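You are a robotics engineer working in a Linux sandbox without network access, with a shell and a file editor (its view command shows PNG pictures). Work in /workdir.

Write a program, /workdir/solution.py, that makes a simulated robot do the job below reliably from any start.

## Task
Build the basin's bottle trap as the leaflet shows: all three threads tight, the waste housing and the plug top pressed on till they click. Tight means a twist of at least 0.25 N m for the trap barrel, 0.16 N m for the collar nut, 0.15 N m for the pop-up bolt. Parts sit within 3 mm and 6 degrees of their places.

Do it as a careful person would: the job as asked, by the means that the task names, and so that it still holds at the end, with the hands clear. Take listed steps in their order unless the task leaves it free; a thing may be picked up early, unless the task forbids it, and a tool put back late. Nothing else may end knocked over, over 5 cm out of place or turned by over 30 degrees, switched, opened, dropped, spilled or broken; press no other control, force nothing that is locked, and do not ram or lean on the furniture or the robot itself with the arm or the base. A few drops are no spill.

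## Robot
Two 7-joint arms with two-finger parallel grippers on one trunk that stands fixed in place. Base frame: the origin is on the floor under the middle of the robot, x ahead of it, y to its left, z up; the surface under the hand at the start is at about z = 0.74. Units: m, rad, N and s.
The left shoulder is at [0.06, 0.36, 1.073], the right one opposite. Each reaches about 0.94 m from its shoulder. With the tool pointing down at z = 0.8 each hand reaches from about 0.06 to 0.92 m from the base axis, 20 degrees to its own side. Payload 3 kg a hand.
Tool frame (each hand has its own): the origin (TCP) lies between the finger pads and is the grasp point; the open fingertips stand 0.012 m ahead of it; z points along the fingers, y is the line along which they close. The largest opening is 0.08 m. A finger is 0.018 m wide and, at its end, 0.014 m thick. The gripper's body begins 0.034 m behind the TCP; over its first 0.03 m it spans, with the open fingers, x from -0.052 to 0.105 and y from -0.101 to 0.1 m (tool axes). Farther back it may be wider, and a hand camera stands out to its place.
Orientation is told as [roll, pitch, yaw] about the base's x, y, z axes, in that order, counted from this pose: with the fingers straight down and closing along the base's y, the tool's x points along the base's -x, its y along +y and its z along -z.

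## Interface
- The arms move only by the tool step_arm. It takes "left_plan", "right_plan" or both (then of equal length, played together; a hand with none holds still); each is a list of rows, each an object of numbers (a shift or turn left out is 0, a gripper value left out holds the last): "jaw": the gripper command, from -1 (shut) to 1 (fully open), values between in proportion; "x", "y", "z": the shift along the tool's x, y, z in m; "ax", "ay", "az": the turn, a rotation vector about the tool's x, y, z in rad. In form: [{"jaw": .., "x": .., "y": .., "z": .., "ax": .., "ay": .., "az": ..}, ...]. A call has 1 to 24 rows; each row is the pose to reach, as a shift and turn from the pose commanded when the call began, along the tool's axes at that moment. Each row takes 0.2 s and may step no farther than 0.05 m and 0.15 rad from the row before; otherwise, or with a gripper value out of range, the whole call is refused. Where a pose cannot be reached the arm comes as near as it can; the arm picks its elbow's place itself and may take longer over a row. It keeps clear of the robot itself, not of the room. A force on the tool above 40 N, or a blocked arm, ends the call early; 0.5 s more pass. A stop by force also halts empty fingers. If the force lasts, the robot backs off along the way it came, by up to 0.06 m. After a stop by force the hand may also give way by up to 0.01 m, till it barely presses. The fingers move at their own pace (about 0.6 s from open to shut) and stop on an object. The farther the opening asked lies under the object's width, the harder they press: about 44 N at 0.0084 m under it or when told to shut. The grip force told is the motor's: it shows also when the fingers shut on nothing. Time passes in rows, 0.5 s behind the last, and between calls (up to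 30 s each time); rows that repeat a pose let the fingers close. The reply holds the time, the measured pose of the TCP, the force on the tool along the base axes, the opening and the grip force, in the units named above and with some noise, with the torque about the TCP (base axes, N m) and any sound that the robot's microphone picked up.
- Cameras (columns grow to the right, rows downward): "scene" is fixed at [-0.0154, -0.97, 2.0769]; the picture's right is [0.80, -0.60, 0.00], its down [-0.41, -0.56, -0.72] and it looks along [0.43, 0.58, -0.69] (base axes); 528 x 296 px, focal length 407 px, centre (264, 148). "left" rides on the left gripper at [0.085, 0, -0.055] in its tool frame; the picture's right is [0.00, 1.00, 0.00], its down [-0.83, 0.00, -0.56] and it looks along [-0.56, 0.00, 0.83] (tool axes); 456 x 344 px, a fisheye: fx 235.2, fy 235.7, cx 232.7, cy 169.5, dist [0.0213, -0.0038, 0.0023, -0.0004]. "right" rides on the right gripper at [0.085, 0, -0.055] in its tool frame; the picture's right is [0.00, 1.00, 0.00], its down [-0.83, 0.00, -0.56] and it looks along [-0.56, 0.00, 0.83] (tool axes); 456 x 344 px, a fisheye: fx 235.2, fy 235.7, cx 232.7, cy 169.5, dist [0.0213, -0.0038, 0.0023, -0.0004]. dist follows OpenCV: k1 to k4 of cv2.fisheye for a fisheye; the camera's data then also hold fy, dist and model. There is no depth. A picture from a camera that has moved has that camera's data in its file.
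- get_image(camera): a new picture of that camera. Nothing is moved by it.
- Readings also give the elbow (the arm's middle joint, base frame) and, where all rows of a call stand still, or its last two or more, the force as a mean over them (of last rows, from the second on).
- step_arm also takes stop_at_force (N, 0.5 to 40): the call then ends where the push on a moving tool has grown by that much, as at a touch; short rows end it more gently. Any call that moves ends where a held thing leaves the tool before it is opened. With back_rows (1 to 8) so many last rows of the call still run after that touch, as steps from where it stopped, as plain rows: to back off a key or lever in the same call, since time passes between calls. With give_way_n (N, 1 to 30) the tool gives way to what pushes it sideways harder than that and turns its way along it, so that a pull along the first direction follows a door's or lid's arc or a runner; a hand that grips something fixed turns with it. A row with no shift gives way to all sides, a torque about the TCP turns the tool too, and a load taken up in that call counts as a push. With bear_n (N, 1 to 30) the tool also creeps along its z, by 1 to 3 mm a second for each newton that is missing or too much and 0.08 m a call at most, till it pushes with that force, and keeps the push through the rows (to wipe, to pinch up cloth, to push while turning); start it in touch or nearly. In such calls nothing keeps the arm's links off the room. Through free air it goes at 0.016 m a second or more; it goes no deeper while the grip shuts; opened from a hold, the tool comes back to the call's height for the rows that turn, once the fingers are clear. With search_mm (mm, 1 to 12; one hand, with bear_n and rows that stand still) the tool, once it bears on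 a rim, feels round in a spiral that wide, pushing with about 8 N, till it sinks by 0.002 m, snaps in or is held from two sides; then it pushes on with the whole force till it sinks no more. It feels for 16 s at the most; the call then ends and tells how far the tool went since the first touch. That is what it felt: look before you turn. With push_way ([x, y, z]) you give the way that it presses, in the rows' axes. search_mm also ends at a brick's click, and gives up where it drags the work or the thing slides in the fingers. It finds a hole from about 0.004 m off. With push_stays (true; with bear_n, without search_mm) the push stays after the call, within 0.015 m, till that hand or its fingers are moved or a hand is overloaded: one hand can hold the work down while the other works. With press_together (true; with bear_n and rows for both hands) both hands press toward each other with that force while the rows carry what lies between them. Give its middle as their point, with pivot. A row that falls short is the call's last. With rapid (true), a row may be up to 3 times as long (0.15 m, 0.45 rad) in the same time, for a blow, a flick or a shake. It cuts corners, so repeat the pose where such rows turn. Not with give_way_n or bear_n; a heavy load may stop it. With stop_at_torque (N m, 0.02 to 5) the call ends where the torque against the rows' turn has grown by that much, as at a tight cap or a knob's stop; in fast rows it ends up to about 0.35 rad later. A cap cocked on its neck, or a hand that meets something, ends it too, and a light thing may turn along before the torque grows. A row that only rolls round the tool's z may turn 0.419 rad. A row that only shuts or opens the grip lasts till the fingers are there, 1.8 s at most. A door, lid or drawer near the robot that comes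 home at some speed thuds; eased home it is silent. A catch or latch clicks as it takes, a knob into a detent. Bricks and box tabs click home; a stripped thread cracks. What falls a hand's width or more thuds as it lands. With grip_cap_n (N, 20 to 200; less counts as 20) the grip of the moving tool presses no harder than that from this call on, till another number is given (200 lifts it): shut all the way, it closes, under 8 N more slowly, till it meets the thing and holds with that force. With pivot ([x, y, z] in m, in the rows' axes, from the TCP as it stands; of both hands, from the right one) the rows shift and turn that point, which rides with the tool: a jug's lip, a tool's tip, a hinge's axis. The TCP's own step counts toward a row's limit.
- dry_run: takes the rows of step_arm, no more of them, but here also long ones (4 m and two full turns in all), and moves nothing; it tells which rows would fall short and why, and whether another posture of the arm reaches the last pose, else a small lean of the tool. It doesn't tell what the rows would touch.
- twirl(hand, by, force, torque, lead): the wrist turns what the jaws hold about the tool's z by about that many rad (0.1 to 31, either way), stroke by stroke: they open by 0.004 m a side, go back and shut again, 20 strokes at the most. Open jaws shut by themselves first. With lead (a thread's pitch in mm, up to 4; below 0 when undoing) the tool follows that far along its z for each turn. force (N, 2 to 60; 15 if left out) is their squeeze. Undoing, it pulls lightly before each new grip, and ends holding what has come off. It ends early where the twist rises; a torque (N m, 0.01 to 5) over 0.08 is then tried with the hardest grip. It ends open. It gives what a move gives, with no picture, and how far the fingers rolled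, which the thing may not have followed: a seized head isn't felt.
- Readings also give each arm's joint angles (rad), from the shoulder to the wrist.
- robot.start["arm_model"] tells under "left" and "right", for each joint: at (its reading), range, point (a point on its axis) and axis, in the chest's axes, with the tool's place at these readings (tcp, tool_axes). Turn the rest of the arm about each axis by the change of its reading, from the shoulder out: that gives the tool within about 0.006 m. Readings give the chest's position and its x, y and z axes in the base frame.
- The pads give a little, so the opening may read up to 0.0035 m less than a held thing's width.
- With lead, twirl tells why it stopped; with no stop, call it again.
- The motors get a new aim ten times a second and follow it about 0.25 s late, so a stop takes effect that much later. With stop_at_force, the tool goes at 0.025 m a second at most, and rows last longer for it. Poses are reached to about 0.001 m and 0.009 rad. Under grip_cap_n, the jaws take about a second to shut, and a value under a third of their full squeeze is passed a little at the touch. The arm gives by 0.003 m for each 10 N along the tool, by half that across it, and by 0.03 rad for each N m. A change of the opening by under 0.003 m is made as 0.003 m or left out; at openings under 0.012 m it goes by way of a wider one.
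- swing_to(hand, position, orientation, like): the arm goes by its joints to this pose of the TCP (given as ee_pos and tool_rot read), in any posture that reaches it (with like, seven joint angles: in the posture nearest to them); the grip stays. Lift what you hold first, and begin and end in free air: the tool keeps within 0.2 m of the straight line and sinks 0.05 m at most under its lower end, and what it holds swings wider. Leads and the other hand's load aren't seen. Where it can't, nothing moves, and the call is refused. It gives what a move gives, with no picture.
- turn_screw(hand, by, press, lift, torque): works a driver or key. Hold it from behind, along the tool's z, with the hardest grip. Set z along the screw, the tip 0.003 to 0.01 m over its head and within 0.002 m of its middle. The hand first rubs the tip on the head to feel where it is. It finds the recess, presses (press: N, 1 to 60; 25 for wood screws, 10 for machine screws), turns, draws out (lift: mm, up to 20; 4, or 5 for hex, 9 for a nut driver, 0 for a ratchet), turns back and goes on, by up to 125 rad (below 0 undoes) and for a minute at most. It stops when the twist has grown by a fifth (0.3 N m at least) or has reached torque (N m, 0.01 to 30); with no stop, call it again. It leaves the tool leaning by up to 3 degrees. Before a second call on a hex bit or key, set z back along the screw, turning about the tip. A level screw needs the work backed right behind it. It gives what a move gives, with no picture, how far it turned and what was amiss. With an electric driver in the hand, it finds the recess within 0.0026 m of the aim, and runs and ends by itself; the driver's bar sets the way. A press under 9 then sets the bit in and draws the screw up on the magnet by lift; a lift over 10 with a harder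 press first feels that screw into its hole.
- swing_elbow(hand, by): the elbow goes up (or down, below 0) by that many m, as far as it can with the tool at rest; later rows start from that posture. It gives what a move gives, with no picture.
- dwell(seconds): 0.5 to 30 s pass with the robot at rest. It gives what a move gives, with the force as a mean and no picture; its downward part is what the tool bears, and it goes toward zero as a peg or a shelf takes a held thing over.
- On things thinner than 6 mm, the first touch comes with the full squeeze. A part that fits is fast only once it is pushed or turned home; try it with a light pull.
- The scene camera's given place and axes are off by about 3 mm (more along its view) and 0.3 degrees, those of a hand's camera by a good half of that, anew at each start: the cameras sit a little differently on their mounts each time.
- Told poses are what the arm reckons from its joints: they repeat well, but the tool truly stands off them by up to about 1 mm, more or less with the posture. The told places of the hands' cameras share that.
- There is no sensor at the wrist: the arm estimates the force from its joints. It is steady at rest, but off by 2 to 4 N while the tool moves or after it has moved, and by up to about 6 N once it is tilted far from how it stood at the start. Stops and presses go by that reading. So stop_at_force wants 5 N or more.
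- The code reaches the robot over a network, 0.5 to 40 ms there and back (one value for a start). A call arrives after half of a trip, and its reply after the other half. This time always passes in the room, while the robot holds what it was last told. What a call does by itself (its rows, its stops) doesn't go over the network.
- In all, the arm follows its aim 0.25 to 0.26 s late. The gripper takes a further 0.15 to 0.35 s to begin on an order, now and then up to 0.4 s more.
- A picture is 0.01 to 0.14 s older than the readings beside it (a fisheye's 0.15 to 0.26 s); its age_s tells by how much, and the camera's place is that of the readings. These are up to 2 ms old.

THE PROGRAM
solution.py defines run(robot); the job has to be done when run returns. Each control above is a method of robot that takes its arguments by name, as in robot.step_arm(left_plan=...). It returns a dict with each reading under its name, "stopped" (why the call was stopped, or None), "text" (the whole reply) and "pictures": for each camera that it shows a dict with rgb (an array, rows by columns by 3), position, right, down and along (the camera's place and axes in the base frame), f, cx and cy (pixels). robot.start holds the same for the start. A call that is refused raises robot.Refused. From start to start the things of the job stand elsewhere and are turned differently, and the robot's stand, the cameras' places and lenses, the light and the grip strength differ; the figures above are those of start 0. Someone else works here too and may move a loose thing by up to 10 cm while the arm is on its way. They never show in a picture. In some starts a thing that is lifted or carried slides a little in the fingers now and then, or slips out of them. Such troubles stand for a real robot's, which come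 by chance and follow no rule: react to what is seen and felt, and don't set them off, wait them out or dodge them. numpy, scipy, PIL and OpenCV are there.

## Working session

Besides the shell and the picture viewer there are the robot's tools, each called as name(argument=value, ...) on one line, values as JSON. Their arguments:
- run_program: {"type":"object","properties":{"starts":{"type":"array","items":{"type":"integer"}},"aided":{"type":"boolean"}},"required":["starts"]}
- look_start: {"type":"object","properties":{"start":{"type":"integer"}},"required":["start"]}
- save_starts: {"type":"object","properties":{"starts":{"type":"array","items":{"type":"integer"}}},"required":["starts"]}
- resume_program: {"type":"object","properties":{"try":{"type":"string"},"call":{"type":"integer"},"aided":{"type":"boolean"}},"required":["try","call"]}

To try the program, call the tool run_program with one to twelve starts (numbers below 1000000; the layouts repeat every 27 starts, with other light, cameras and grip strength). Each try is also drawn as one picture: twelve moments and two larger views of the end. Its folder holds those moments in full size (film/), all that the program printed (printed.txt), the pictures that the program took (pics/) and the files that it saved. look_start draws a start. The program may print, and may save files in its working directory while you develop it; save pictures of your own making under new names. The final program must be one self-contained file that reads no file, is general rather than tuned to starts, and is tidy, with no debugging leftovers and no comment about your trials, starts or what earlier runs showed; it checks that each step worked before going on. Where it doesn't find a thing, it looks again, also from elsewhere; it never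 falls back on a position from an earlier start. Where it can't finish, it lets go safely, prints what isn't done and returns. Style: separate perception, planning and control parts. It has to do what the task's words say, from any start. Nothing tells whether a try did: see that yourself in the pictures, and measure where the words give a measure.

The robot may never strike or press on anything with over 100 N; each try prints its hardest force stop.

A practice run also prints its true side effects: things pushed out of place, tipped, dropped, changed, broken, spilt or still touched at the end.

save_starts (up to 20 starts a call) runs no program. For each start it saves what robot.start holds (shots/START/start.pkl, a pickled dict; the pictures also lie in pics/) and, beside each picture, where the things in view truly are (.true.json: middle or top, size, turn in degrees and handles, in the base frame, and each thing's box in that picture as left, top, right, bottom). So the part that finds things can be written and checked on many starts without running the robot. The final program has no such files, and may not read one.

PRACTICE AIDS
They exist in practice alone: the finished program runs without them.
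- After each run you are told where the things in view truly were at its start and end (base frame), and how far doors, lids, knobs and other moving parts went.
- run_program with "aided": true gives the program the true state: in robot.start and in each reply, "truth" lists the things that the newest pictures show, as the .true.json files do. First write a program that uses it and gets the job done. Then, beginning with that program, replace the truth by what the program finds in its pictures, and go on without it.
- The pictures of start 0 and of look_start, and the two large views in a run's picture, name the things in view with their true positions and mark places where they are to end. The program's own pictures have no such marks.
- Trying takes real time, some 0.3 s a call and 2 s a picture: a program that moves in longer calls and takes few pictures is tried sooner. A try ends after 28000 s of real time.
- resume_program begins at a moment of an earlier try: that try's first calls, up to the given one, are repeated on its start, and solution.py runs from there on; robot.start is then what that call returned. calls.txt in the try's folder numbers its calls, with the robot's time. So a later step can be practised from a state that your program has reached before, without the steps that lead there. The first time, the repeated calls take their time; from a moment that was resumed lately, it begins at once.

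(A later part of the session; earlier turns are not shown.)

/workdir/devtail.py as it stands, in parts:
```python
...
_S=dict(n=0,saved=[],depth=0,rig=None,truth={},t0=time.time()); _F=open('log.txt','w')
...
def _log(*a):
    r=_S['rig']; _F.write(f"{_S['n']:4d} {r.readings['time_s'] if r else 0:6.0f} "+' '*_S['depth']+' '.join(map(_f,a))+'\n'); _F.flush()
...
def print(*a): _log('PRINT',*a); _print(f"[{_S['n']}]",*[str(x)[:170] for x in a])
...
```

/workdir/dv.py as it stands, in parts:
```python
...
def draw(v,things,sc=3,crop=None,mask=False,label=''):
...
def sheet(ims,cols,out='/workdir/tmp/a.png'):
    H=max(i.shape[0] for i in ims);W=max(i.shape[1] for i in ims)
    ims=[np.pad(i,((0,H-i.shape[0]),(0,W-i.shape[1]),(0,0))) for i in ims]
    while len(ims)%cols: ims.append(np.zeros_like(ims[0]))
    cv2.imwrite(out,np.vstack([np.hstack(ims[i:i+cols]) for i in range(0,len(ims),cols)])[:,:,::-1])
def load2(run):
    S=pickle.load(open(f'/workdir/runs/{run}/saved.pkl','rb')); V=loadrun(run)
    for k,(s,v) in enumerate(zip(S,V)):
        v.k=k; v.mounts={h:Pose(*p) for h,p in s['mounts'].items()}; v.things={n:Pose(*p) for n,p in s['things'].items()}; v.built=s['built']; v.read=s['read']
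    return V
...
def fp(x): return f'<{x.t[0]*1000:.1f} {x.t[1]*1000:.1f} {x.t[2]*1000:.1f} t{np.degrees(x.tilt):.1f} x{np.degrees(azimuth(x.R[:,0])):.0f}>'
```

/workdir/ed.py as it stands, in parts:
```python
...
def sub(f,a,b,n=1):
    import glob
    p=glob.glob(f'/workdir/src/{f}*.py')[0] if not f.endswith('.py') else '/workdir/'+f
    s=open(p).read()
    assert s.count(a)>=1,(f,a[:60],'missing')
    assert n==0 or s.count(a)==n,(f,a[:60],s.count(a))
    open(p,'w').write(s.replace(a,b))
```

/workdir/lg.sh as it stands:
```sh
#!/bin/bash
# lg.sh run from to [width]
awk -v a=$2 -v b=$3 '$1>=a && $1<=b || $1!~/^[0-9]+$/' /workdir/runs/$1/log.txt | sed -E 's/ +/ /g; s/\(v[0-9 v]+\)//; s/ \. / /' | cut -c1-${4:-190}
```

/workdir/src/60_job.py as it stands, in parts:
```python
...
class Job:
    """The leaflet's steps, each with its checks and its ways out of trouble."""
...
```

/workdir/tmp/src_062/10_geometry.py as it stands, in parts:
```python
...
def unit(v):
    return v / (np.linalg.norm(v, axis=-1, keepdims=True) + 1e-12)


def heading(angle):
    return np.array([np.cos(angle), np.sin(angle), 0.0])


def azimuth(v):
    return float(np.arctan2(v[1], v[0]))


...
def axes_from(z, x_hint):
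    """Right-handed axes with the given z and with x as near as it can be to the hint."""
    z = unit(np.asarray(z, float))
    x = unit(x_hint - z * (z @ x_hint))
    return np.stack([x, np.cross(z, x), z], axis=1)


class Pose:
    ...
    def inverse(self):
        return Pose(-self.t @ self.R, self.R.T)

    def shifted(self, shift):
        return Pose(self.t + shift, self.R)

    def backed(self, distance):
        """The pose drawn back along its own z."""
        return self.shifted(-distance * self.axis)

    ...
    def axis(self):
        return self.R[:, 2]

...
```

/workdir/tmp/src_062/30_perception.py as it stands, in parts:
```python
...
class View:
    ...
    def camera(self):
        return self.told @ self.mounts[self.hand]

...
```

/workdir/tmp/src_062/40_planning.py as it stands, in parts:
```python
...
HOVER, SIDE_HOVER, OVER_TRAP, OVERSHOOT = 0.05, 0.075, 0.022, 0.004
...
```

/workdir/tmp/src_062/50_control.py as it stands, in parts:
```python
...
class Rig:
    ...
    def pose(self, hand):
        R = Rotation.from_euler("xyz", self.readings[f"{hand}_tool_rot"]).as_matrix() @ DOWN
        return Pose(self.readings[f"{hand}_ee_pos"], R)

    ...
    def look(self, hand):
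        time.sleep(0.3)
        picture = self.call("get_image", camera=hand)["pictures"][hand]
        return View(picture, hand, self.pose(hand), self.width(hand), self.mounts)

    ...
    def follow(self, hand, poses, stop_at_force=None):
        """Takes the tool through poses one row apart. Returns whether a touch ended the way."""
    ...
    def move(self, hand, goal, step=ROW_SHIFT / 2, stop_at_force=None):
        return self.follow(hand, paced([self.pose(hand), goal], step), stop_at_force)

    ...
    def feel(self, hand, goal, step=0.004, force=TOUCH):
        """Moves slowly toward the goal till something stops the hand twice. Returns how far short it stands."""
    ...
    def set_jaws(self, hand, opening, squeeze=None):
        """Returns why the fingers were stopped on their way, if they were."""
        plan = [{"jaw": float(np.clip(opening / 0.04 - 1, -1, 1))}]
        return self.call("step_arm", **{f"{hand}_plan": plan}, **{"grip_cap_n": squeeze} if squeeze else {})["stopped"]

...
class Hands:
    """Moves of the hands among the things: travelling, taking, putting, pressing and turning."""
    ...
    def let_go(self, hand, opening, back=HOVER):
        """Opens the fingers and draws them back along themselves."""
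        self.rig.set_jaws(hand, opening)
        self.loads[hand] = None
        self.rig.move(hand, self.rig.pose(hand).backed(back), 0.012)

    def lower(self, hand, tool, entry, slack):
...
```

```bash
cd /workdir && sed -n 145,243p src/40_planning.py; sed -n 338,444p src/40_planning.py; sed -n 225,275p src/50_control.py
```

```text
        joints[:, 6] = middle + wrap(joints[:, 6] - middle)
        room = np.minimum(joints - self.low, self.high - joints)
        room[:, 3] = np.minimum(room[:, 3], joints[:, 3] - 0.6)
        strain = (np.maximum(1 - room / 0.5, 0) ** 2).sum(axis=1) * 4 + 0.3 * joints[:, 2] ** 2
        strain[(np.linalg.norm(error, axis=1) > 0.001) | (room.min(axis=1) < 0.1)] = np.inf
        return strain, places, joints


def grasp_at(centre, spin, pitch, width, gap, short=0.0, cost=0.0):
    """A grasp with the pads' middle at the centre, or so much short of it."""
    tool = Pose(centre, pointing(spin, pitch)).backed(PAD_CENTRE + short)
    return Grasp(tool, width, min(width + 2 * gap, 0.08), cost)


def top_grasp(name, spin, pitch, gap=0.006, short=0.0):
    """A grasp at the height at which a part can be held as it is put into the trap."""
    width, lowest = HOLDS[name]
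    centre = (lowest + PAD_HALF * (abs(np.cos(pitch)) + abs(np.sin(pitch))) - short * np.cos(pitch)) * Z
    cost = 1.2 * abs(pitch) + 150 * short + (0.006 - gap) * 200 + (pitch < -0.6)
    return grasp_at(centre, spin, pitch, width, gap, short, cost)


def upright_grasps(name, pitches, shorts=(0.0,)):
    """Grasps from all round a part, with the hand pitched by each of these degrees. Rings are taken by their wall."""
    if name not in RINGS:
        return [top_grasp(name, *choice) for choice in product(SPINS, np.radians(pitches), (0.006, 0.0032), shorts)]
    grasps, offset = [], SHAPES[name].radius - HOLDS[name][0] / 2
    for spin, pitch, side in product(SPINS, np.radians(pitches), (-1, 1)):
        grasp = top_grasp(name, spin, pitch, 0.0052)
        deeper = min(PAD_HALF * abs(np.sin(pitch)), HOLDS[name][1] - 0.0015)
        shift = side * offset * grasp.tool.R[:, 1] - deeper * Z
        grasps.append(grasp._replace(tool=grasp.tool.shifted(shift), cost=7 * abs(pitch)))
    return grasps


def placing_grasps(name):
    """The grasps with which a part may be put on upright."""
    if name in RINGS:
        return upright_grasps(name, (0, -5, 5, -10, 10, -15, 15, -21, 21))
    grasps = upright_grasps(name, (0, -8, 8, -16, 16, -26, 26, 38))
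    if name not in ("flange", "plug"):
        grasps += upright_grasps(name, (52, 65, 78, 90), (0, 0.0035, 0.0065))
    return grasps


def shifting_grasps(name, pose):
    """Other grasps for a part that rests in this pose; they only serve to take it to where there is room."""
    shape, grasps = SHAPES[name], []
    if is_upside_down(name, pose):
        return inverted_grasps(name)
    if pose.tilt < 0.7:
        grasps = upright_grasps(name, (-22, 22, -32, 32, -42, 42, -52, 52))
        higher = {"housing": 0.01, "tube": 0.01, "nut": 0.004}.get(name)
        return grasps + [g._replace(tool=g.tool.shifted(higher * Z), cost=g.cost + 0.5) for g in grasps if higher]
    if name == "barrel":
        for spin, pitch in product((np.pi / 2, -np.pi / 2), np.radians([90, 75, 105, -90, -75, -105])):
            grasps.append(grasp_at(0.005 * Z, spin, pitch, 0.058, 0.005, cost=3.0))
        for spin, pitch in product(SPINS, np.radians([90, 70, -90, -70])):
            grasp = grasp_at(0.052 * Z, spin, pitch, 0.033, 0.005, cost=2.5)
            grasps.append(grasp._replace(tool=shape.lathes[1].frame @ grasp.tool))
        return grasps + upright_grasps(name, np.outer((1, -1), (65, 78, 90, 103)).ravel(), (0, 0.0035))
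    if name == "bolt":
        across = Pose(shape.middle, axes_from(-X, Z) @ turn(np.pi * X))
        for spin, pitch in product((np.pi / 2, -np.pi / 2), np.radians([0, -15, 15, -30, 30, -45, 45])):
            lowest = -0.009 + PAD_HALF * (abs(np.cos(pitch)) + abs(np.sin(pitch)))
            grasp = grasp_at(lowest * Z, spin, pitch, shape.height, 0.005, cost=2.0)
            grasps.append(grasp._replace(tool=across @ grasp.tool))
    places = [(shape.height * share, 2 * shape.radius, 0.0) for share in (0.35, 0.5, 0.65)]
    if name == "bolt":
        places += [(0.013, 0.022, 1.5), (0.047, 0.022, 1.5), (0.0, 0.008, 3.0), (0.06, 0.008, 3.0)]
        places += [(-0.0025, 0.008, 4.0), (0.0625, 0.008, 4.0)]
    spins = np.radians([roll + side for roll in (0, 12, -12, 24, -24) for side in (0, 180)])
    pitches = np.radians([side * pitch for pitch in (90, 77, 103, 64, 116, 51, 129) for side in (-1, 1)])
    for (height, width, cost), spin, pitch, short in product(places, spins, pitches, (0, 0.004, 0.0075)):
        grasps.append(grasp_at(height * Z, spin, pitch, width, 0.0045 - short / 5, short, cost + 200 * short))
    return grasps


def hanging_grasps(name, pose):
    """Grasps by the high side of a ring that hangs askew on a rim, with the fingertips just over that rim."""
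    shape, width, uphill, grasps = SHAPES[name], HOLDS[name][0], axes_from(pose.axis, Z)[:, 0], []
    wall = pose(shape.middle) + (shape.radius - width / 2) * uphill
    for side, pitch in product((-np.pi / 2, np.pi / 2), np.radians([0, -8, 8, -16, 16])):
        height = BOARD_Z + STEPS[name].entry + 0.0015 + PAD_HALF * (np.cos(pitch) + abs(np.sin(pitch)))
        grasp = grasp_at([*wall[:2], height], azimuth(uphill) + side, pitch, width, 0.0052, cost=7 * abs(pitch))
        grasps.append(grasp._replace(tool=pose.inverse() @ grasp.tool))
    return grasps


def inverted_grasps(name):
    """Grasps from above for a part that rests upside down."""
    (width, lowest), grasps = HOLDS_UPSIDE_DOWN[name], []
    for spin, pitch in product(SPINS, np.radians([0, -10, 10, -22, 22])):
        height = lowest + PAD_HALF * (np.cos(pitch) + abs(np.sin(pitch)))
        grasp = grasp_at(height * Z, spin, pitch, width, 0.006, cost=5 * abs(pitch))
        grasps.append(grasp._replace(tool=end_for_end(name, Pose()) @ grasp.tool))
    return grasps


    def pick_costs(self, world, hand, name, grasps):
        """The cost of going in to each grasp and of lifting the part with it."""
        pose, cost = world.things[name], np.full(len(grasps), np.inf)
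        tools = [pose @ grasp.tool for grasp in grasps]
        for opening in {grasp.opening for grasp in grasps}:
            chosen = [i for i, g in enumerate(grasps) if g.opening == opening and tools[i].axis[2] < -0.55]
            ways = [[tools[i], tools[i].shifted(0.03 * Z), *map(tools[i].backed, (0.005, 0.011, 0.02, HOVER))]
                    for i in chosen]
            near = [name, *world.built] if name in world.built else [name]
            cost[chosen] = self.costs(world.changed(**{name: None}), hand, ways, opening, near)
            own = [i for i in chosen if np.isfinite(cost[i])]
            if own:
                alone = world.changed(**dict.fromkeys(set(world.things) - {name}))
                cost[own] += np.where(self.hand_room(alone, [tools[i] for i in own], opening, near)[0] < 0, np.inf, 0)
        return cost + [grasp.cost + 0.6 * between(tool.axis, -Z) for grasp, tool in zip(grasps, tools)]

    def put_costs(self, world, hand, name, grasp, targets, slack=0.0):
        """The cost of coming down to each of the part's target poses, letting go and drawing back."""
        tools = [target @ grasp.tool for target in targets]
        rise = max(STEPS[name].entry + BOARD_Z - targets[0].t[2], 0) if world.is_at_trap(targets[0]) else 0
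        ways = [[tool, tool.backed(0.025), tool.backed(HOVER), tool.shifted((rise + 0.04) * Z)] for tool in tools]
        return self.costs(world.changed(**{name: None}), hand, ways, release_opening(grasp), world.built, slack=slack)

    def carry(self, world, name, grasps, targets):
        """The cheapest way for one hand to take a part to one of the targets; None if there is none."""
        best = None
        for hand in HANDS if targets else ():
            picks, kinds = self.pick_costs(world, hand, name, grasps), {}
            for i in np.argsort(picks):
                if not np.isfinite(picks[i]) or len(kinds) >= 10 or (best and picks[i] > best.cost):
                    break
                grasp = grasps[i]
                kind = (round(grasp.tool.R[2, 0], 2), round(grasp.tool.R[2, 1], 2), round(grasp.tool.t[2], 3),
                        np.sign(np.round(grasp.tool.t @ grasp.tool.R[:, 1], 3)))
                if kind in kinds:
                    continue
                kinds[kind] = puts = self.put_costs(world, hand, name, grasp, targets)
                if np.isfinite(puts.min()) and (best is None or picks[i] + puts.min() < best.cost):
                    best = Carry(picks[i] + puts.min(), hand, grasp, targets)
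        return best

    def free_spots(self, world, name, count=4):
        """Places on the board with room round them, in easy reach and away from the trap; the best first."""
        local = lattice([0.015 * X, 0.015 * Y], (6, 21))
        spots = world.board(local)
        room = np.minimum.reduce([
            *(np.linalg.norm((spots[:, None] - pose(SHAPES[thing].skin[::9]))[..., :2], axis=2).min(axis=1)
              for thing, pose in world.others(name)),
            *(np.linalg.norm(np.maximum(np.abs(local[:, :2] - at) - RAILS_HALF, 0), axis=1) + 0.01 for at in RAILS),
            np.linalg.norm(local[:, :2] - DISC, axis=1) - 0.005,
            (BOARD_HALF - np.abs(local[:, :2])).min(axis=1) + 0.02])
        reach = np.min([np.linalg.norm((spots - arm.shoulder)[:, :2], axis=1) for arm in self.arms.values()], axis=0)
        merit = (np.minimum(room, SHAPES[name].bound + 0.03) - 0.5 * np.maximum(reach - 0.72, 0)
                 - np.maximum(0.14 - np.linalg.norm(local, axis=1), 0) - 0.03 * np.linalg.norm(local, axis=1))
        if name in world.things:
            merit -= np.maximum(0.06 - np.linalg.norm((spots - world.middle(name))[:, :2], axis=1), 0)
        merit[room < SHAPES[name].radius + 0.012] = -np.inf
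        chosen = []
        while len(chosen) < count and np.isfinite(merit.max()):
            chosen.append(spots[merit.argmax()])
            merit[np.linalg.norm(spots - chosen[-1], axis=1) < 0.07] = -np.inf
        return chosen

    def resting_targets(self, world, name, R):
        """Poses with the attitude R, spun about the vertical, in which a part rests on a free spot of the board."""
        shape, rest = SHAPES[name], world.changed(**{name: None})
        middle = R @ shape.middle
        foot = Pose([-middle[0], -middle[1], -(shape.skin @ R[2]).min()], R)
        targets = [foot.turned(spin * Z, 0 * Z).shifted(spot)
                   for spot in self.free_spots(world, name) for spin in SPINS]
        if not targets:
            return []
        points = np.array([target(shape.skin[::3]) for target in targets])
        tight, wide = self.room(rest, points, np.zeros(points.shape[1]))
        on_board = (np.abs(world.board.local(points)[..., :2]) < BOARD_HALF).all(axis=(1, 2))
        return [target for target, ok in zip(targets, (tight > -0.001) & (wide > 0.012) & on_board) if ok]

    def spots_for(self, world, hand, name, grasp, rested, planned):
        """Targets for putting a held part down: as planned, else as it rested or as it hangs, or a little higher."""
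        attitudes = nearest_rest(name, rested), DOWN @ grasp.tool.R.T
        spares = ([target.shifted(lift * Z) for target in self.resting_targets(world, name, R)]
                  for lift, R in product((0.0, 0.004, 0.01, 0.02), attitudes))
        for targets in chain([planned], spares):
            if targets and np.isfinite(self.put_costs(world, hand, name, grasp, targets, 0.003).min()):
                return targets
        return []

    def handover(self, world, giver, name, given):
        """Where to hold a part out, top foremost, and how the other hand takes it crosswise; None if it can't."""
        toward, best = unit(self.arms[other(giver)].shoulder - self.arms[giver].shoulder), (np.inf, None)
        grasps = [top_grasp(name, azimuth(given.tool.R[:, 1]) + spin, 0.0) for spin in (0, np.pi)]
        for x, z, spin in product((0.46, 0.54), (1.0, 1.08), SPINS):
            part = Pose([x, 0, z], axes_from(toward, Z) @ turn(spin * Z))
            beside = (part @ given.tool, given.opening)
            giving = self.costs(world, giver, [[beside[0]]], given.opening)[0]
            for grasp in grasps if giving < best[0] else ():
                way = [part @ grasp.tool, (part @ grasp.tool).backed(SIDE_HOVER)]
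                cost = giving + self.costs(world, other(giver), [way], grasp.opening, (), beside)[0]
                best = min(best, (cost, (part, grasp)), key=itemgetter(0))
        return best[1]

    def to_trap(self, world, name):
        """The best way to take a part from where it rests straight onto the trap."""
        grasps = placing_grasps(name)
        height = stop_height(name, grasps[0].tool.inverse()) + OVERSHOOT * (name in RINGS)
        return self.carry(world, name, grasps, spun(world.place_for(name, height)))

        if rig.width(hand) > opening + 0.004 and rig.readings[f"{hand}_finger_force"] > 8:
            rig.set_jaws(hand, before)
            self.park(hand)
            rig.set_jaws(hand, opening)

    def _take_route(self, hand, goal, near):
        rig, load, world = self.rig, self.loads[hand], self.world
        skin = load.grasp.tool.local(SHAPES[load.name].skin[::3]) if load else None
        beside = (rig.pose(other(hand)), rig.width(other(hand)))
        routes = self.planner.routes(world, hand, rig.pose(hand), goal, rig.width(hand), skin, near, beside)
        for legs in islice(routes, 10):
            starts = [rig.pose(hand)] + [leg[-1] for leg in legs]
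            poses = [pose for start, leg in zip(starts, legs) for pose in paced([start, *leg], ROW_SHIFT)]
            if rig.reaches(hand, poses):
                self.at_work[hand] = True
                rig.follow(hand, poses)
                return True
        return False

    def park(self, hand):
        if not self._leave(hand):
            raise Setback(f"the {hand} hand has no free way off the board")

    def park_both(self):
        """Takes both hands off the board; one may have to wait for the other."""
        for hand in [hand for hand in HANDS if not self._leave(hand)]:
            self.park(hand)

    def _leave(self, hand):
        """Takes a hand off the board and brings its arm back to an easy posture. Returns whether it had a way."""
        rig, goal = self.rig, PARKED[hand]
        if not self._take_route(hand, goal, ()):
            pose = rig.pose(hand)
            inward = 0.06 * unit((self.planner.arms[hand].shoulder - pose.t) * (1, 1, 0))
            ways = [pose.shifted(shift).at_height(max(pose.t[2], z))
                    for z in (1.08, 1.03) for shift in (2 * inward, inward, 0 * Z)]
            if not any(self._take_route(hand, way, ()) for way in ways):
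                return False
        easy = self.planner.arms[hand].solve([goal])[2][0]
        if np.abs(rig.readings[f"{hand}_joint angles"] - easy).max() > 0.25:
            rig.swing(hand, goal, easy)
        self.at_work[hand] = False
        return True

    def close_in(self, hand, tool, grasp, squeeze=FIRM_SQUEEZE):
        """Brings the open fingers from a hover round a part, and shuts them."""
        with self.trying(hand, tool):
            self.rig.move(hand, tool.backed(0.035), 0.01)
            self.feel_in(hand, tool.backed(0.035), tool)
            self.rig.grip(hand, grasp.width, squeeze)
```

```bash
cd /workdir && for f in runs/05[1-9]*/log.txt runs/06*/log.txt; do awk -v f=$f '/put_on (left|right) (seal|gasket)/{n=$5} /fit_on_trap (seal|gasket)/ && n{ if (match($0,/TRUTH \[.*\] t[0-9]+/)) print n, substr($0,RSTART+6,RLENGTH-6), f; n=""}' $f; done | awk '{print $1, $4, $5}' | sort | uniq -c; grep -c "press_on seal" runs/05[1-9]*/log.txt runs/06*/log.txt | grep -v ':0'; grep -c "press_on gasket" runs/05[1-9]*/log.txt runs/06*/log.txt | grep -v ':0'
```

```text
      1 gasket 0.751] t180
      1 gasket 0.762] t24
      1 gasket 0.763] t156
     62 gasket 0.933] t0
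      2 gasket 0.933] t180
      1 gasket 0.934] t17
      1 seal 0.77] t5
     68 seal 0.792] t0
      1 seal 0.798] t8
      1 seal 0.798] t9
      1 seal 0.799] t11
      1 seal 0.799] t44
      1 seal 0.8] t13
      1 seal 0.8] t15
runs/058_start325/log.txt:1
runs/058_start329/log.txt:1
runs/058_start347/log.txt:2
runs/062_start385/log.txt:1
runs/064_start447/log.txt:4
```

```bash
cd /workdir && cat > tmp/t.py <<'EOF'
exec(open('/workdir/dv.py').read())
V=load2('064_start447')
ims=[]
for v in V:
    n=int(v.name)
    if 139<=n<=232 and 'seal' in v.things:
        p=v.things['seal']; hi=axes_from(p.axis,Z)[:,0]
        print(n,v.hand,fp(p),'high side az',round(np.degrees(azimuth(hi))),'cam az',round(np.degrees(azimuth(v.camera.t-p.t))),fp(v.things['base']))
for v in V:
    if int(v.name) in (134,138,142,153,157,161,174,178,193,197,215,219): ims.append(draw(v,{},5,(np.array([.79,-.031,.8]),65*0.13/np.linalg.norm(v.camera.t-[.79,-.031,.8])),label=f"{v.name} az{np.degrees(azimuth(v.camera.t-[.79,-.031,.8])):.0f}"))
ims=[cv2.resize(i,(330,330),interpolation=cv2.INTER_AREA) for i in ims]
print([v.name for v in V if 125<int(v.name)<225])
sheet(ims,4)
EOF
python tmp/t.py
```

```text
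142 right <790.3 -31.7 797.1 t14.0 x1> high side az 109 cam az 13 <790.2 -31.5 747.6 t0.2 x-0>
153 right <790.5 -31.4 797.1 t14.0 x1> high side az 110 cam az 14 <790.2 -31.5 747.6 t0.2 x-0>
157 right <790.5 -31.4 797.1 t14.0 x1> high side az 110 cam az -89 <790.2 -31.5 747.6 t0.2 x-0>
161 right <789.9 -31.2 796.0 t12.8 x-1> high side az -160 cam az -75 <790.2 -31.5 747.6 t0.2 x-0>
174 right <790.0 -31.2 796.1 t12.8 x-1> high side az -165 cam az -74 <790.2 -31.5 747.6 t0.2 x-0>
178 right <790.0 -31.2 796.1 t12.8 x-1> high side az -165 cam az 13 <790.2 -31.5 747.6 t0.2 x-0>
182 right <791.5 -31.3 796.9 t16.1 x1> high side az -74 cam az 15 <790.2 -31.5 747.6 t0.2 x-0>
193 right <791.8 -31.2 796.8 t15.9 x1> high side az -74 cam az 14 <790.2 -31.5 747.6 t0.2 x-0>
197 right <791.8 -31.2 796.8 t15.9 x1> high side az -74 cam az -91 <790.2 -31.5 747.6 t0.2 x-0>
201 right <791.4 -31.2 796.4 t14.6 x1> high side az -73 cam az -165 <790.2 -31.5 747.6 t0.2 x-0>
215 right <791.2 -31.0 796.3 t14.5 x0> high side az -79 cam az -166 <790.2 -31.5 747.6 t0.2 x-0>
219 right <791.2 -31.0 796.3 t14.5 x0> high side az -79 cam az -90 <790.2 -31.5 747.6 t0.2 x-0>
223 right <791.1 -30.4 795.4 t9.7 x-0> high side az -167 cam az -55 <790.2 -31.5 747.6 t0.2 x-0>
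226 right <791.8 -31.0 795.4 t9.7 x-0> high side az -166 cam az -55 <790.2 -31.5 747.6 t0.2 x-0>
['128', '134', '138', '142', '153', '157', '161', '174', '178', '182', '193', '197', '201', '215', '219', '223']
```

View /workdir/tmp/a.png

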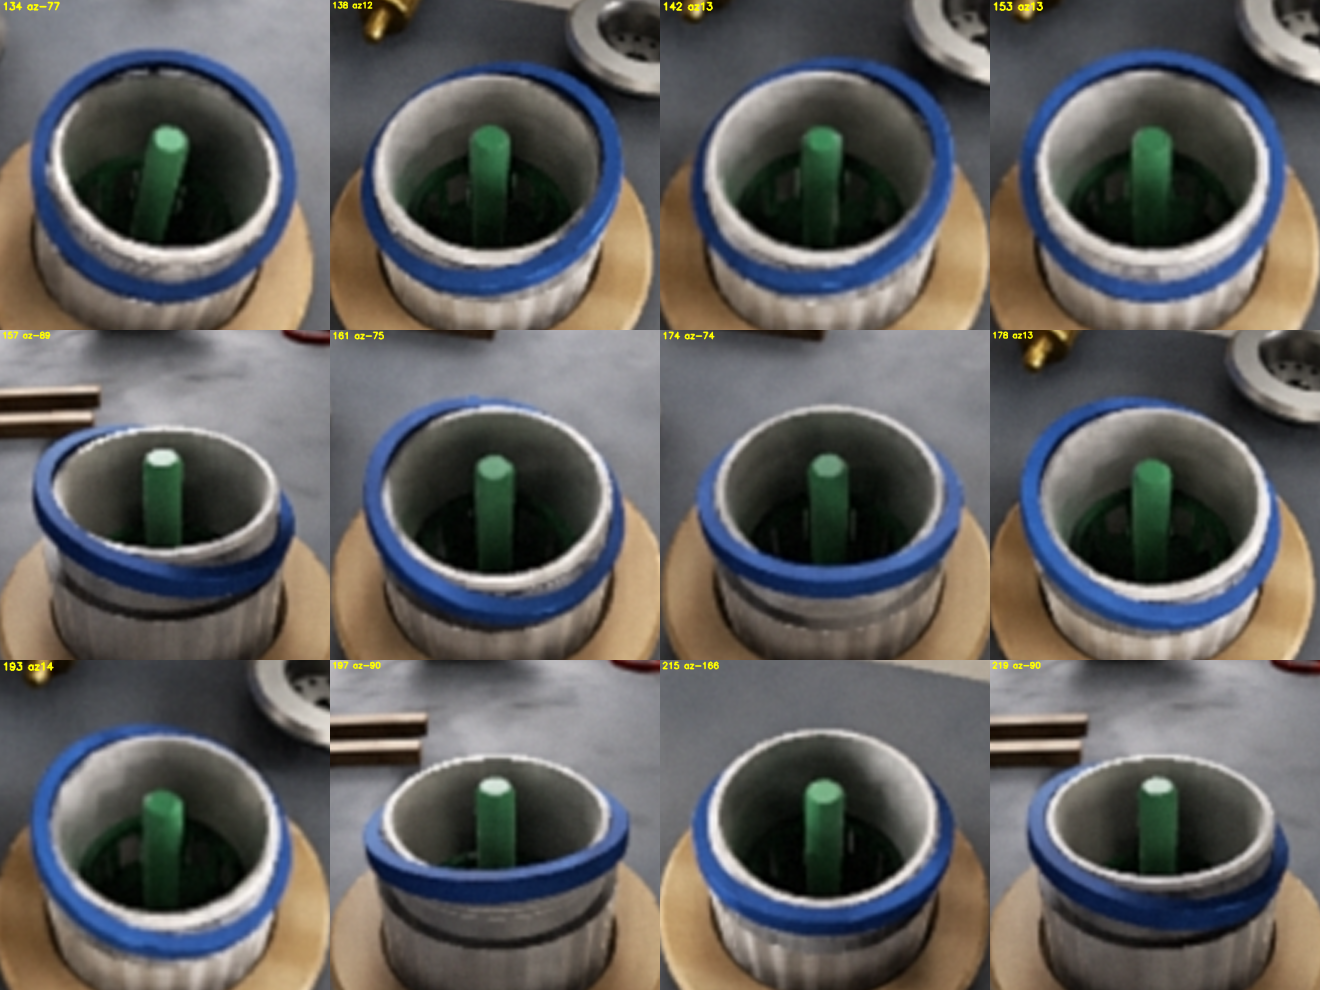

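```bash
cd /workdir && sed -n 60,121p src/50_control.py; cat mk.py; cat tmp/x_stuck.py | head -30
```

```text
    def pose(self, hand):
        R = Rotation.from_euler("xyz", self.readings[f"{hand}_tool_rot"]).as_matrix() @ DOWN
        return Pose(self.readings[f"{hand}_ee_pos"], R)

    def width(self, hand):
        return self.readings[f"{hand}_width"]

    def force(self, hand):
        return np.array(self.readings[f"{hand}_contact_force"])

    def strains(self, hand, axis):
        """Three measures of the twist with which a hand turns a thing clockwise against the other hand.

        They are the torque on the one, the moment on the other about the thing's axis, and how far that one gives.
        """
        side = other(hand)
        torques = {each: self.readings[f"{each}_wrist_torque"][2] for each in HANDS}
        moment = torques[side] + np.cross(self.pose(side).t - axis, self.force(side))[2]
        return np.array([torques[hand], -moment, -azimuth(self.pose(side).axis) / GIVE])

    def look(self, hand):
        time.sleep(0.3)
        picture = self.call("get_image", camera=hand)["pictures"][hand]
        return View(picture, hand, self.pose(hand), self.width(hand), self.mounts)

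    def step(self, hand, rows, stop_at_force=None):
        """Plays rows from the pose last commanded. Returns whether the touch that was asked for ended them."""
        guard = {"stop_at_force": stop_at_force} if stop_at_force else {}
        stopped = self.call("step_arm", **{f"{hand}_plan": plan_of(rows)}, **guard)["stopped"]
        if stopped and not (stop_at_force and "as was asked" in stopped):
            raise Setback(stopped)
        return bool(stopped)

    def follow(self, hand, poses, stop_at_force=None):
        """Takes the tool through poses one row apart. Returns whether a touch ended the way."""
        while poses:
            back = self.pose(hand).inverse()
            rows = rows_through([back @ pose for pose in poses[:ROWS]])
            leaps = np.linalg.norm(np.diff(rows[:, 3:], axis=0), axis=1) > 0.148
            count = leaps.argmax() + 1 if leaps.any() else len(rows)
            if self.step(hand, rows[:count], stop_at_force):
                return True
            distance, angle = self.pose(hand).gap(poses[count - 1])
            if distance > 0.007 or angle > 0.05:
                raise Setback(f"the {hand} arm fell short of its aim")
            poses = poses[count:]
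        return False

    def move(self, hand, goal, step=ROW_SHIFT / 2, stop_at_force=None):
        return self.follow(hand, paced([self.pose(hand), goal], step), stop_at_force)

    def trim(self, hand, goal):
        """Corrects what a move has left over, as long as that helps."""
        before = np.inf
        for _ in range(3):
            error = max(np.array(self.pose(hand).gap(goal)) / (0.0005, 0.007))
            if error < 1 or error > 0.8 * before:
                return
            self.move(hand, goal)
            before = error

    def feel(self, hand, goal, step=0.004, force=TOUCH):
import sys,glob
src=''.join(open(f).read() for f in sorted(glob.glob('/workdir/src/*.py')))
if sys.argv[1]=='dev':
    res=sys.argv[2] if len(sys.argv)>2 and sys.argv[2]!='-' else None
    src+=f'\nRESUME={res!r}\n'+open('/workdir/devtail.py').read()
    if len(sys.argv)>3: src+='\n'+open(sys.argv[3]).read()
open('/workdir/solution.py','w').write(src); compile(src,'s','exec')
_once=set()
_bring=Job.bring
def _b(self,name):
    _bring(self,name)
    if name in('seal','barrel','tube','nut','housing','gasket','flange','bolt','plug') and (name,0) not in _once:
        _once.add((name,0)); print('EXP lift loose',name)
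        self.move_aside(name); raise Setback('EXP lifted off')
Job.bring=_b
_inst=Job.install
def _i2(self,name):
    _inst(self,name)
    if name in('barrel','nut','housing','bolt') and (name,1) not in _once:
        _once.add((name,1)); print('EXP lift fast',name)
        self.world.built.remove(name)
        try: self.move_aside(name); print('EXP NOT STUCK?')
        except Setback as s: print('EXP',s)
        self.handled=None; self.world.built.append(name); self.check_fastened(name)
Job.install=_i2
```

```bash
cd /workdir && cat > tmp/x_wig.py <<'EOF'
def _wig(self,hand,tool,r=0.002):
    ring=[tool.shifted(r*heading(a)) for a in np.linspace(0,2.5*np.pi,16)]
    self.rig.follow(hand,[tool,*ring,tool,tool])
def _tt(self,hand,name):
    self.rig.look(hand); t=_S['truth'].get(name); return (t['tilt'],round(t['centre'][2]*1000)) if t else None
_lower=Hands.lower; _hook=Hands.hook_over
OFFS=[(0,0),(0,1.6),(1.6,0),(0,-1.6),(-1.6,0),(0,2.6),(2.6,0),(0,-2.6)]
def _exp(self,hand,tool,go):
    name=self.loads[hand].name; rig=self.rig; over=rig.pose(hand)
    ring=tool@self.loads[hand].grasp.tool.inverse(); inw=unit((ring.t-tool.t)*(1,1,0)); side=np.cross(Z,inw); out=[]
    for a,b in OFFS:
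        d=(a*inw+b*side)/1000; t=tool.shifted(d)
        go(t,d); z=rig.pose(hand).t[2]-t.t[2]; A=_tt(self,hand,name)
        _wig(self,hand,t.shifted((max(z,0)+0.0008)*Z)); rig.feel(hand,t.shifted(-OVERSHOOT*Z),0.002); z2=rig.pose(hand).t[2]-t.t[2]; B=_tt(self,hand,name)
        rig.move(hand,rig.pose(hand).shifted(0.018*Z),0.006); C=_tt(self,hand,name)
        _log('EXP',name,f'{a:4} {b:4} z{z*1000:.1f} {A} -> z{z2*1000:.1f} {B} free {C}')
def _lo(self,hand,tool,entry,slack):
    if self.loads[hand] and self.loads[hand].name=='seal': _exp(self,hand,tool,lambda t,d:_lower(self,hand,t,entry,slack))
    return _lower(self,hand,tool,entry,slack)
def _ho(self,hand,tool,ring):
    _exp(self,hand,tool,lambda t,d:_hook(self,hand,t,ring.shifted(d)))
    return _hook(self,hand,tool,ring)
Hands.lower=_lo; Hands.hook_over=_ho
_inst=Job.install
def _i2(self,name):
    if name=='nut': raise KeyError('end')
    _inst(self,name)
Job.install=_i2
EOF
python - <<'EOF'
import sys; sys.path.insert(0,'/workdir')
from ed import sub
sub('50','''        """Opens the fingers and draws them back along themselves."""
        self.rig.set_jaws(hand, opening)
        self.loads[hand] = None
        self.rig.move(hand, self.rig.pose(hand).backed(back), 0.012)
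''','''        """Opens the fingers and draws them back along themselves; from the side, they first rise off any ledge."""
        rig = self.rig
        rig.set_jaws(hand, opening)
        if self.loads[hand] and rig.pose(hand).axis[2] > -0.7:
            rig.move(hand, rig.pose(hand).shifted(0.004 * Z), 0.004)
        self.loads[hand] = None
        rig.move(hand, rig.pose(hand).backed(back), 0.012)
''')
EOF
grep -n "let_go(" src/*.py; grep -n "def set_jaws" -A32 src/50_control.py; sed -n 600,620p src/40_planning.py; grep -n "^OUTLET_HEIGHT\|PAD_HALF, \|PAD_CENTRE.*=" src/*.py | head
```

```text
src/50_control.py:298:    def let_go(self, hand, opening, back=HOVER):
src/50_control.py:362:            self.let_go(taker, grasp.opening, SIDE_HOVER)
src/50_control.py:365:        self.let_go(giver, release_opening(given), SIDE_HOVER)
src/60_job.py:317:                    hands.let_go(hand, min(width + 0.009 * gripping, 0.08), 0.04)
src/60_job.py:471:        self.hands.let_go(hand, release_opening(grasp))
src/60_job.py:498:        hands.let_go(hand, release_opening(grasp))
src/60_job.py:532:        hands.let_go(hand, release_opening(grasp))
src/60_job.py:691:            hands.let_go(counter.hand, counter.grasp.opening, SIDE_HOVER)
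155:    def set_jaws(self, hand, opening, squeeze=None):
156-        """Returns why the fingers were stopped on their way, if they were."""
157-        plan = [{"jaw": float(np.clip(opening / 0.04 - 1, -1, 1))}]
158-        return self.call("step_arm", **{f"{hand}_plan": plan}, **{"grip_cap_n": squeeze} if squeeze else {})["stopped"]
159-
160-    def grip(self, hand, width, squeeze=FIRM_SQUEEZE):
161-        """Shuts the fingers and checks that they hold something of this width."""
162-        for _ in range(2):
163-            stopped = self.set_jaws(hand, 0.0, squeeze)
164-            if stopped:
165-                raise Setback(stopped)
166-            if self.width(hand) < width + 0.002:
167-                break
168-        if not self.holds(hand, width):
169-            raise Setback(f"the {hand} hand has shut to {self.width(hand):.4f} m, not to {width:.4f} m")
170-
171-    def holds(self, hand, width):
172-        return max(width - 0.0045, 0.0018) < self.width(hand) < width + 0.003
173-
174-    def swing(self, hand, goal, joints):
175-        angles = Rotation.from_matrix(goal.R @ DOWN).as_euler("xyz")
176-        self.call("swing_to", hand=hand, position=goal.t.tolist(), orientation=angles.tolist(), like=joints.tolist())
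177-
178-
179-# What a hand has taken: the part, how the hand holds it now, and how it rested before.
180-Load = namedtuple("Load", "name grasp rested")
181-# Places round the aim at which a part is tried when it lands on a rim.
182-TRIALS = [np.zeros(3)] + [radius * heading(k * np.pi / 3 + twist)
183-                          for radius, twist in ((0.0013, 0), (0.0026, np.pi / 6)) for k in (0, 3, 1, 4, 2, 5)]
184-
185-
186-class Hands:
187-    """Moves of the hands among the things: travelling, taking, putting, pressing and turning."""
                places = arm.solve(path[::3])[1][:, 4:]
                if np.minimum(*self.room(world, places, np.full(3, 0.06))).min() > 0:
                    yield [leg for leg in legs if leg]


def other(hand):
    return HANDS[1 - HANDS.index(hand)]


def release_opening(grasp):
    return 0.0125 if grasp.width < 0.01 else min(grasp.width + 0.009, grasp.opening)


def stop_height(name, held):
    """The height over the board at which a part's foot stops as it is lowered; held is its pose in the hand."""
    corners = np.array([(x, 0, 0.012) for x in (-PAD_HALF, PAD_HALF)])
    return max(STEPS[name].rest, FINGER_STOPS.get(name, 0) - held.local(corners)[:, 2].min())
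src/10_geometry.py:29:PAD_CENTRE, PAD_HALF = 0.003, 0.009
src/20_shapes.py:8:OUTLET_HEIGHT, OUTLET_DIP = 0.037, 0.165
src/40_planning.py:615:    corners = np.array([(x, 0, 0.012) for x in (-PAD_HALF, PAD_HALF)])
```

```bash
cd /workdir && python mk.py dev runs/064_start438/state121.pkl <(cat <<'EOF'
_inst=Job.install
def _i2(self,name):
    if name=='tube': raise KeyError('end')
    _inst(self,name)
Job.install=_i2
def _rd(self,name): raise KeyError('end')
Job.run_down=_rd
_rec=Job.recover
def _r2(self): raise KeyError('end')
Job.recover=_r2
EOF
) && sed -i "s#RESUME='runs#RESUME='/workdir/runs#" solution.py && grep -n "^RESUME" solution.py
```

```text
2806:RESUME='/workdir/runs/064_start438/state121.pkl'
```

resume_program(try="064_start438", call=121, aided=true)

```text
start 438: the program ran to its end; ended at 271 s after 42 calls; force stops 0; side effects: none; picture: runs/065_start438/film.png
truly, at the start (base frame, m): hair sieve middle [0.867, 0.201, 0.777], turned 169.0 degrees; base seal middle [0.672, 0.105, 0.759], turned -90.0 degrees; dip tube middle [0.719, 0.224, 0.797], turned -17.0 degrees; tube washer middle [0.613, -0.002, 0.751], turned 123.0 degrees; waste gasket middle [0.672, -0.255, 0.76], turned -90.0 degrees; strainer flange middle [0.802, -0.255, 0.757], turned -90.0 degrees; trap barrel middle [0.648, 0.322, 0.772], turned -1.0 degrees; collar nut middle [0.695, -0.163, 0.758], turned -132.0 degrees; waste housing middle [0.615, -0.082, 0.769], turned 79.0 degrees; pop-up bolt middle [0.817, -0.422, 0.751], turned -153.0 degrees; plug top middle [0.772, -0.409, 0.756], turned -102.0 degrees; trap base middle [0.74, -0.03, 0.776], turned -90.0 degrees; grey draining board middle [0.74, -0.03, 0.755], turned -90.0 degrees
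truly, at the end (base frame, m): hair sieve middle [0.74, -0.03, 0.781], turned 168.0 degrees; base seal middle [0.74, -0.029, 0.792], turned -93.0 degrees; dip tube middle [0.719, 0.224, 0.797], turned -17.0 degrees; tube washer middle [0.613, -0.002, 0.751], turned 123.0 degrees; waste gasket middle [0.672, -0.255, 0.76], turned -90.0 degrees; strainer flange middle [0.802, -0.255, 0.757], turned -90.0 degrees; trap barrel middle [0.754, -0.02, 0.837], turned 35.0 degrees; collar nut middle [0.695, -0.163, 0.758], turned -132.0 degrees; waste housing middle [0.615, -0.082, 0.769], turned 79.0 degrees; pop-up bolt middle [0.818, -0.422, 0.751], turned -152.0 degrees; plug top middle [0.772, -0.409, 0.756], turned -102.0 degrees; trap base middle [0.74, -0.03, 0.776], turned -90.0 degrees; grey draining board middle [0.74, -0.03, 0.755], turned -90.0 degrees; bottle trap leaflet middle [1.022, -0.146, 0.873], turned -85.0 degrees; green draining board middle [0.94, 0.034, 0.602], turned 180.0 degrees
py", line 2908, in <lambda>
    if name not in job.done: job.attempt(lambda:job.build_up_to(name),f'fitting the {name}')
                                                ~~~~~~~~~~~~~~~^^^^^^
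  File "solution.py", line 2374, in build_up_to
    self.install(name)
    ~~~~~~~~~~~~^^^^^^
  File "solution.py", line 2918, in _i2
    _inst(self,name)
    ~~~~~^^^^^^^^^^^
  File "solution.py", line 2887, in _i
    _log('=====',name,f"real{time.time()-_S['t0']:.0f} cpu{time.process_time():.0f}"); _dump(self); return _install(self,name)
                                                                                                           ~~~~~~~~^^^^^^^^^^^
  File "solution.py", line 2462, in install
    self.run_down(name)
    ~~~~~~~~~~~~~^^^^^^
  File "solution.py", line 2920, in _rd
    def _rd(self,name): raise KeyError('end')
                        ^^^^^^^^^^^^^^^^^^^^^
KeyError: 'end'
```

```bash
cd /workdir; ./lg.sh 065_start438 145 165 200 | grep -v 'travel\|_leave\|look_at\|swing\|^ *File\|^ \+[a-z~^]'; python mk.py dev - tmp/x_wig.py
```

```text
 145 239 fit_held barrel <-69.5 0.0 3.0 t90.0 x-90>  -> (0.399 <-69.5 0.1 3.3 t90.5 x-90>) d[-0.0, 0.0001, 0.0003] a0.009 mid[0.6479, 0.3217, 0.7994] TRUTH [0.648, 0.322, 0.802] t90 y-1.0 
 145 239 hold_as left <-69.5 0.1 3.3 t90.5 x-90>
 145 239 put_on left barrel [24]
 151 248 fit_held barrel <-69.5 0.1 3.3 t90.5 x-90>  -> (0.4084 <-70.0 0.2 3.1 t90.3 x-90>) d[-0.0005, 0.0, -0.0002] a0.004 mid[0.7556, -0.0201, 0.8678] TRUTH [0.754, -0.019, 0.868] t0 y34.0 
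 151 248 hold_as left <-70.0 0.2 3.1 t90.3 x-90>
 151 248 fit_slid barrel <-69.5 0.1 3.3 t90.5 x-90>  -> (0.4346 <-69.7 0.0 -2.3 t85.5 x-90>) d[-0.0001, -0.0001, -0.0056] a0.088 mid[0.7545, -0.0179, 0.868] TRUTH [0.754, -0.019, 0.868] t0 y34.0 
 151 248 aim_at base  ((barrel <740.9 -29.1 833.0 t0.1 x-16>) (barrel <740.5 -28.6 831.7 t0.5 x30>)) -> False <740.2 -29.5 747.9 t0.6 x-0>TRUTH [0.74, -0.03, 0.776] t0 y-90.0 
 151 248 lower left <739.3 -26.6 871.0 t90.3 x-71> 0.003 0.0018
 152 252 feel left <739.3 -26.6 877.0 t90.3 x-71> -> 0.0003262 at<739.0 -26.5 876.9 t90.3 x-42> F[-2.8, -3.2, 1.0] 
 153 254 feel left <739.3 -26.6 867.0 t90.3 x-71> 0.003 -> 0.003765 at<739.8 -27.6 870.6 t90.2 x-75> F[-3.9, -1.7, 6.3] 
 153 254 sink left <739.3 -26.6 871.0 t90.3 x-71> 0.006 0.004 -> -0.0004002 
 153 254 let_go left 0.049
 163 271 fit_on_trap barrel  -> (0.6173 <740.1 -31.0 799.2 t1.0 x36>) mid[0.7547, -0.0211, 0.8351] TRUTH [0.754, -0.02, 0.837] t0 y35.0 cpu4
 163 271 Traceback (most recent call last):
 _inst(self,name)
 _log('=====',name,f"real{time.time()-_S['t0']:.0f} cpu{time.process_time():.0f}"); _dump(self); return _install(self,name)
KeyError: 'end'
```

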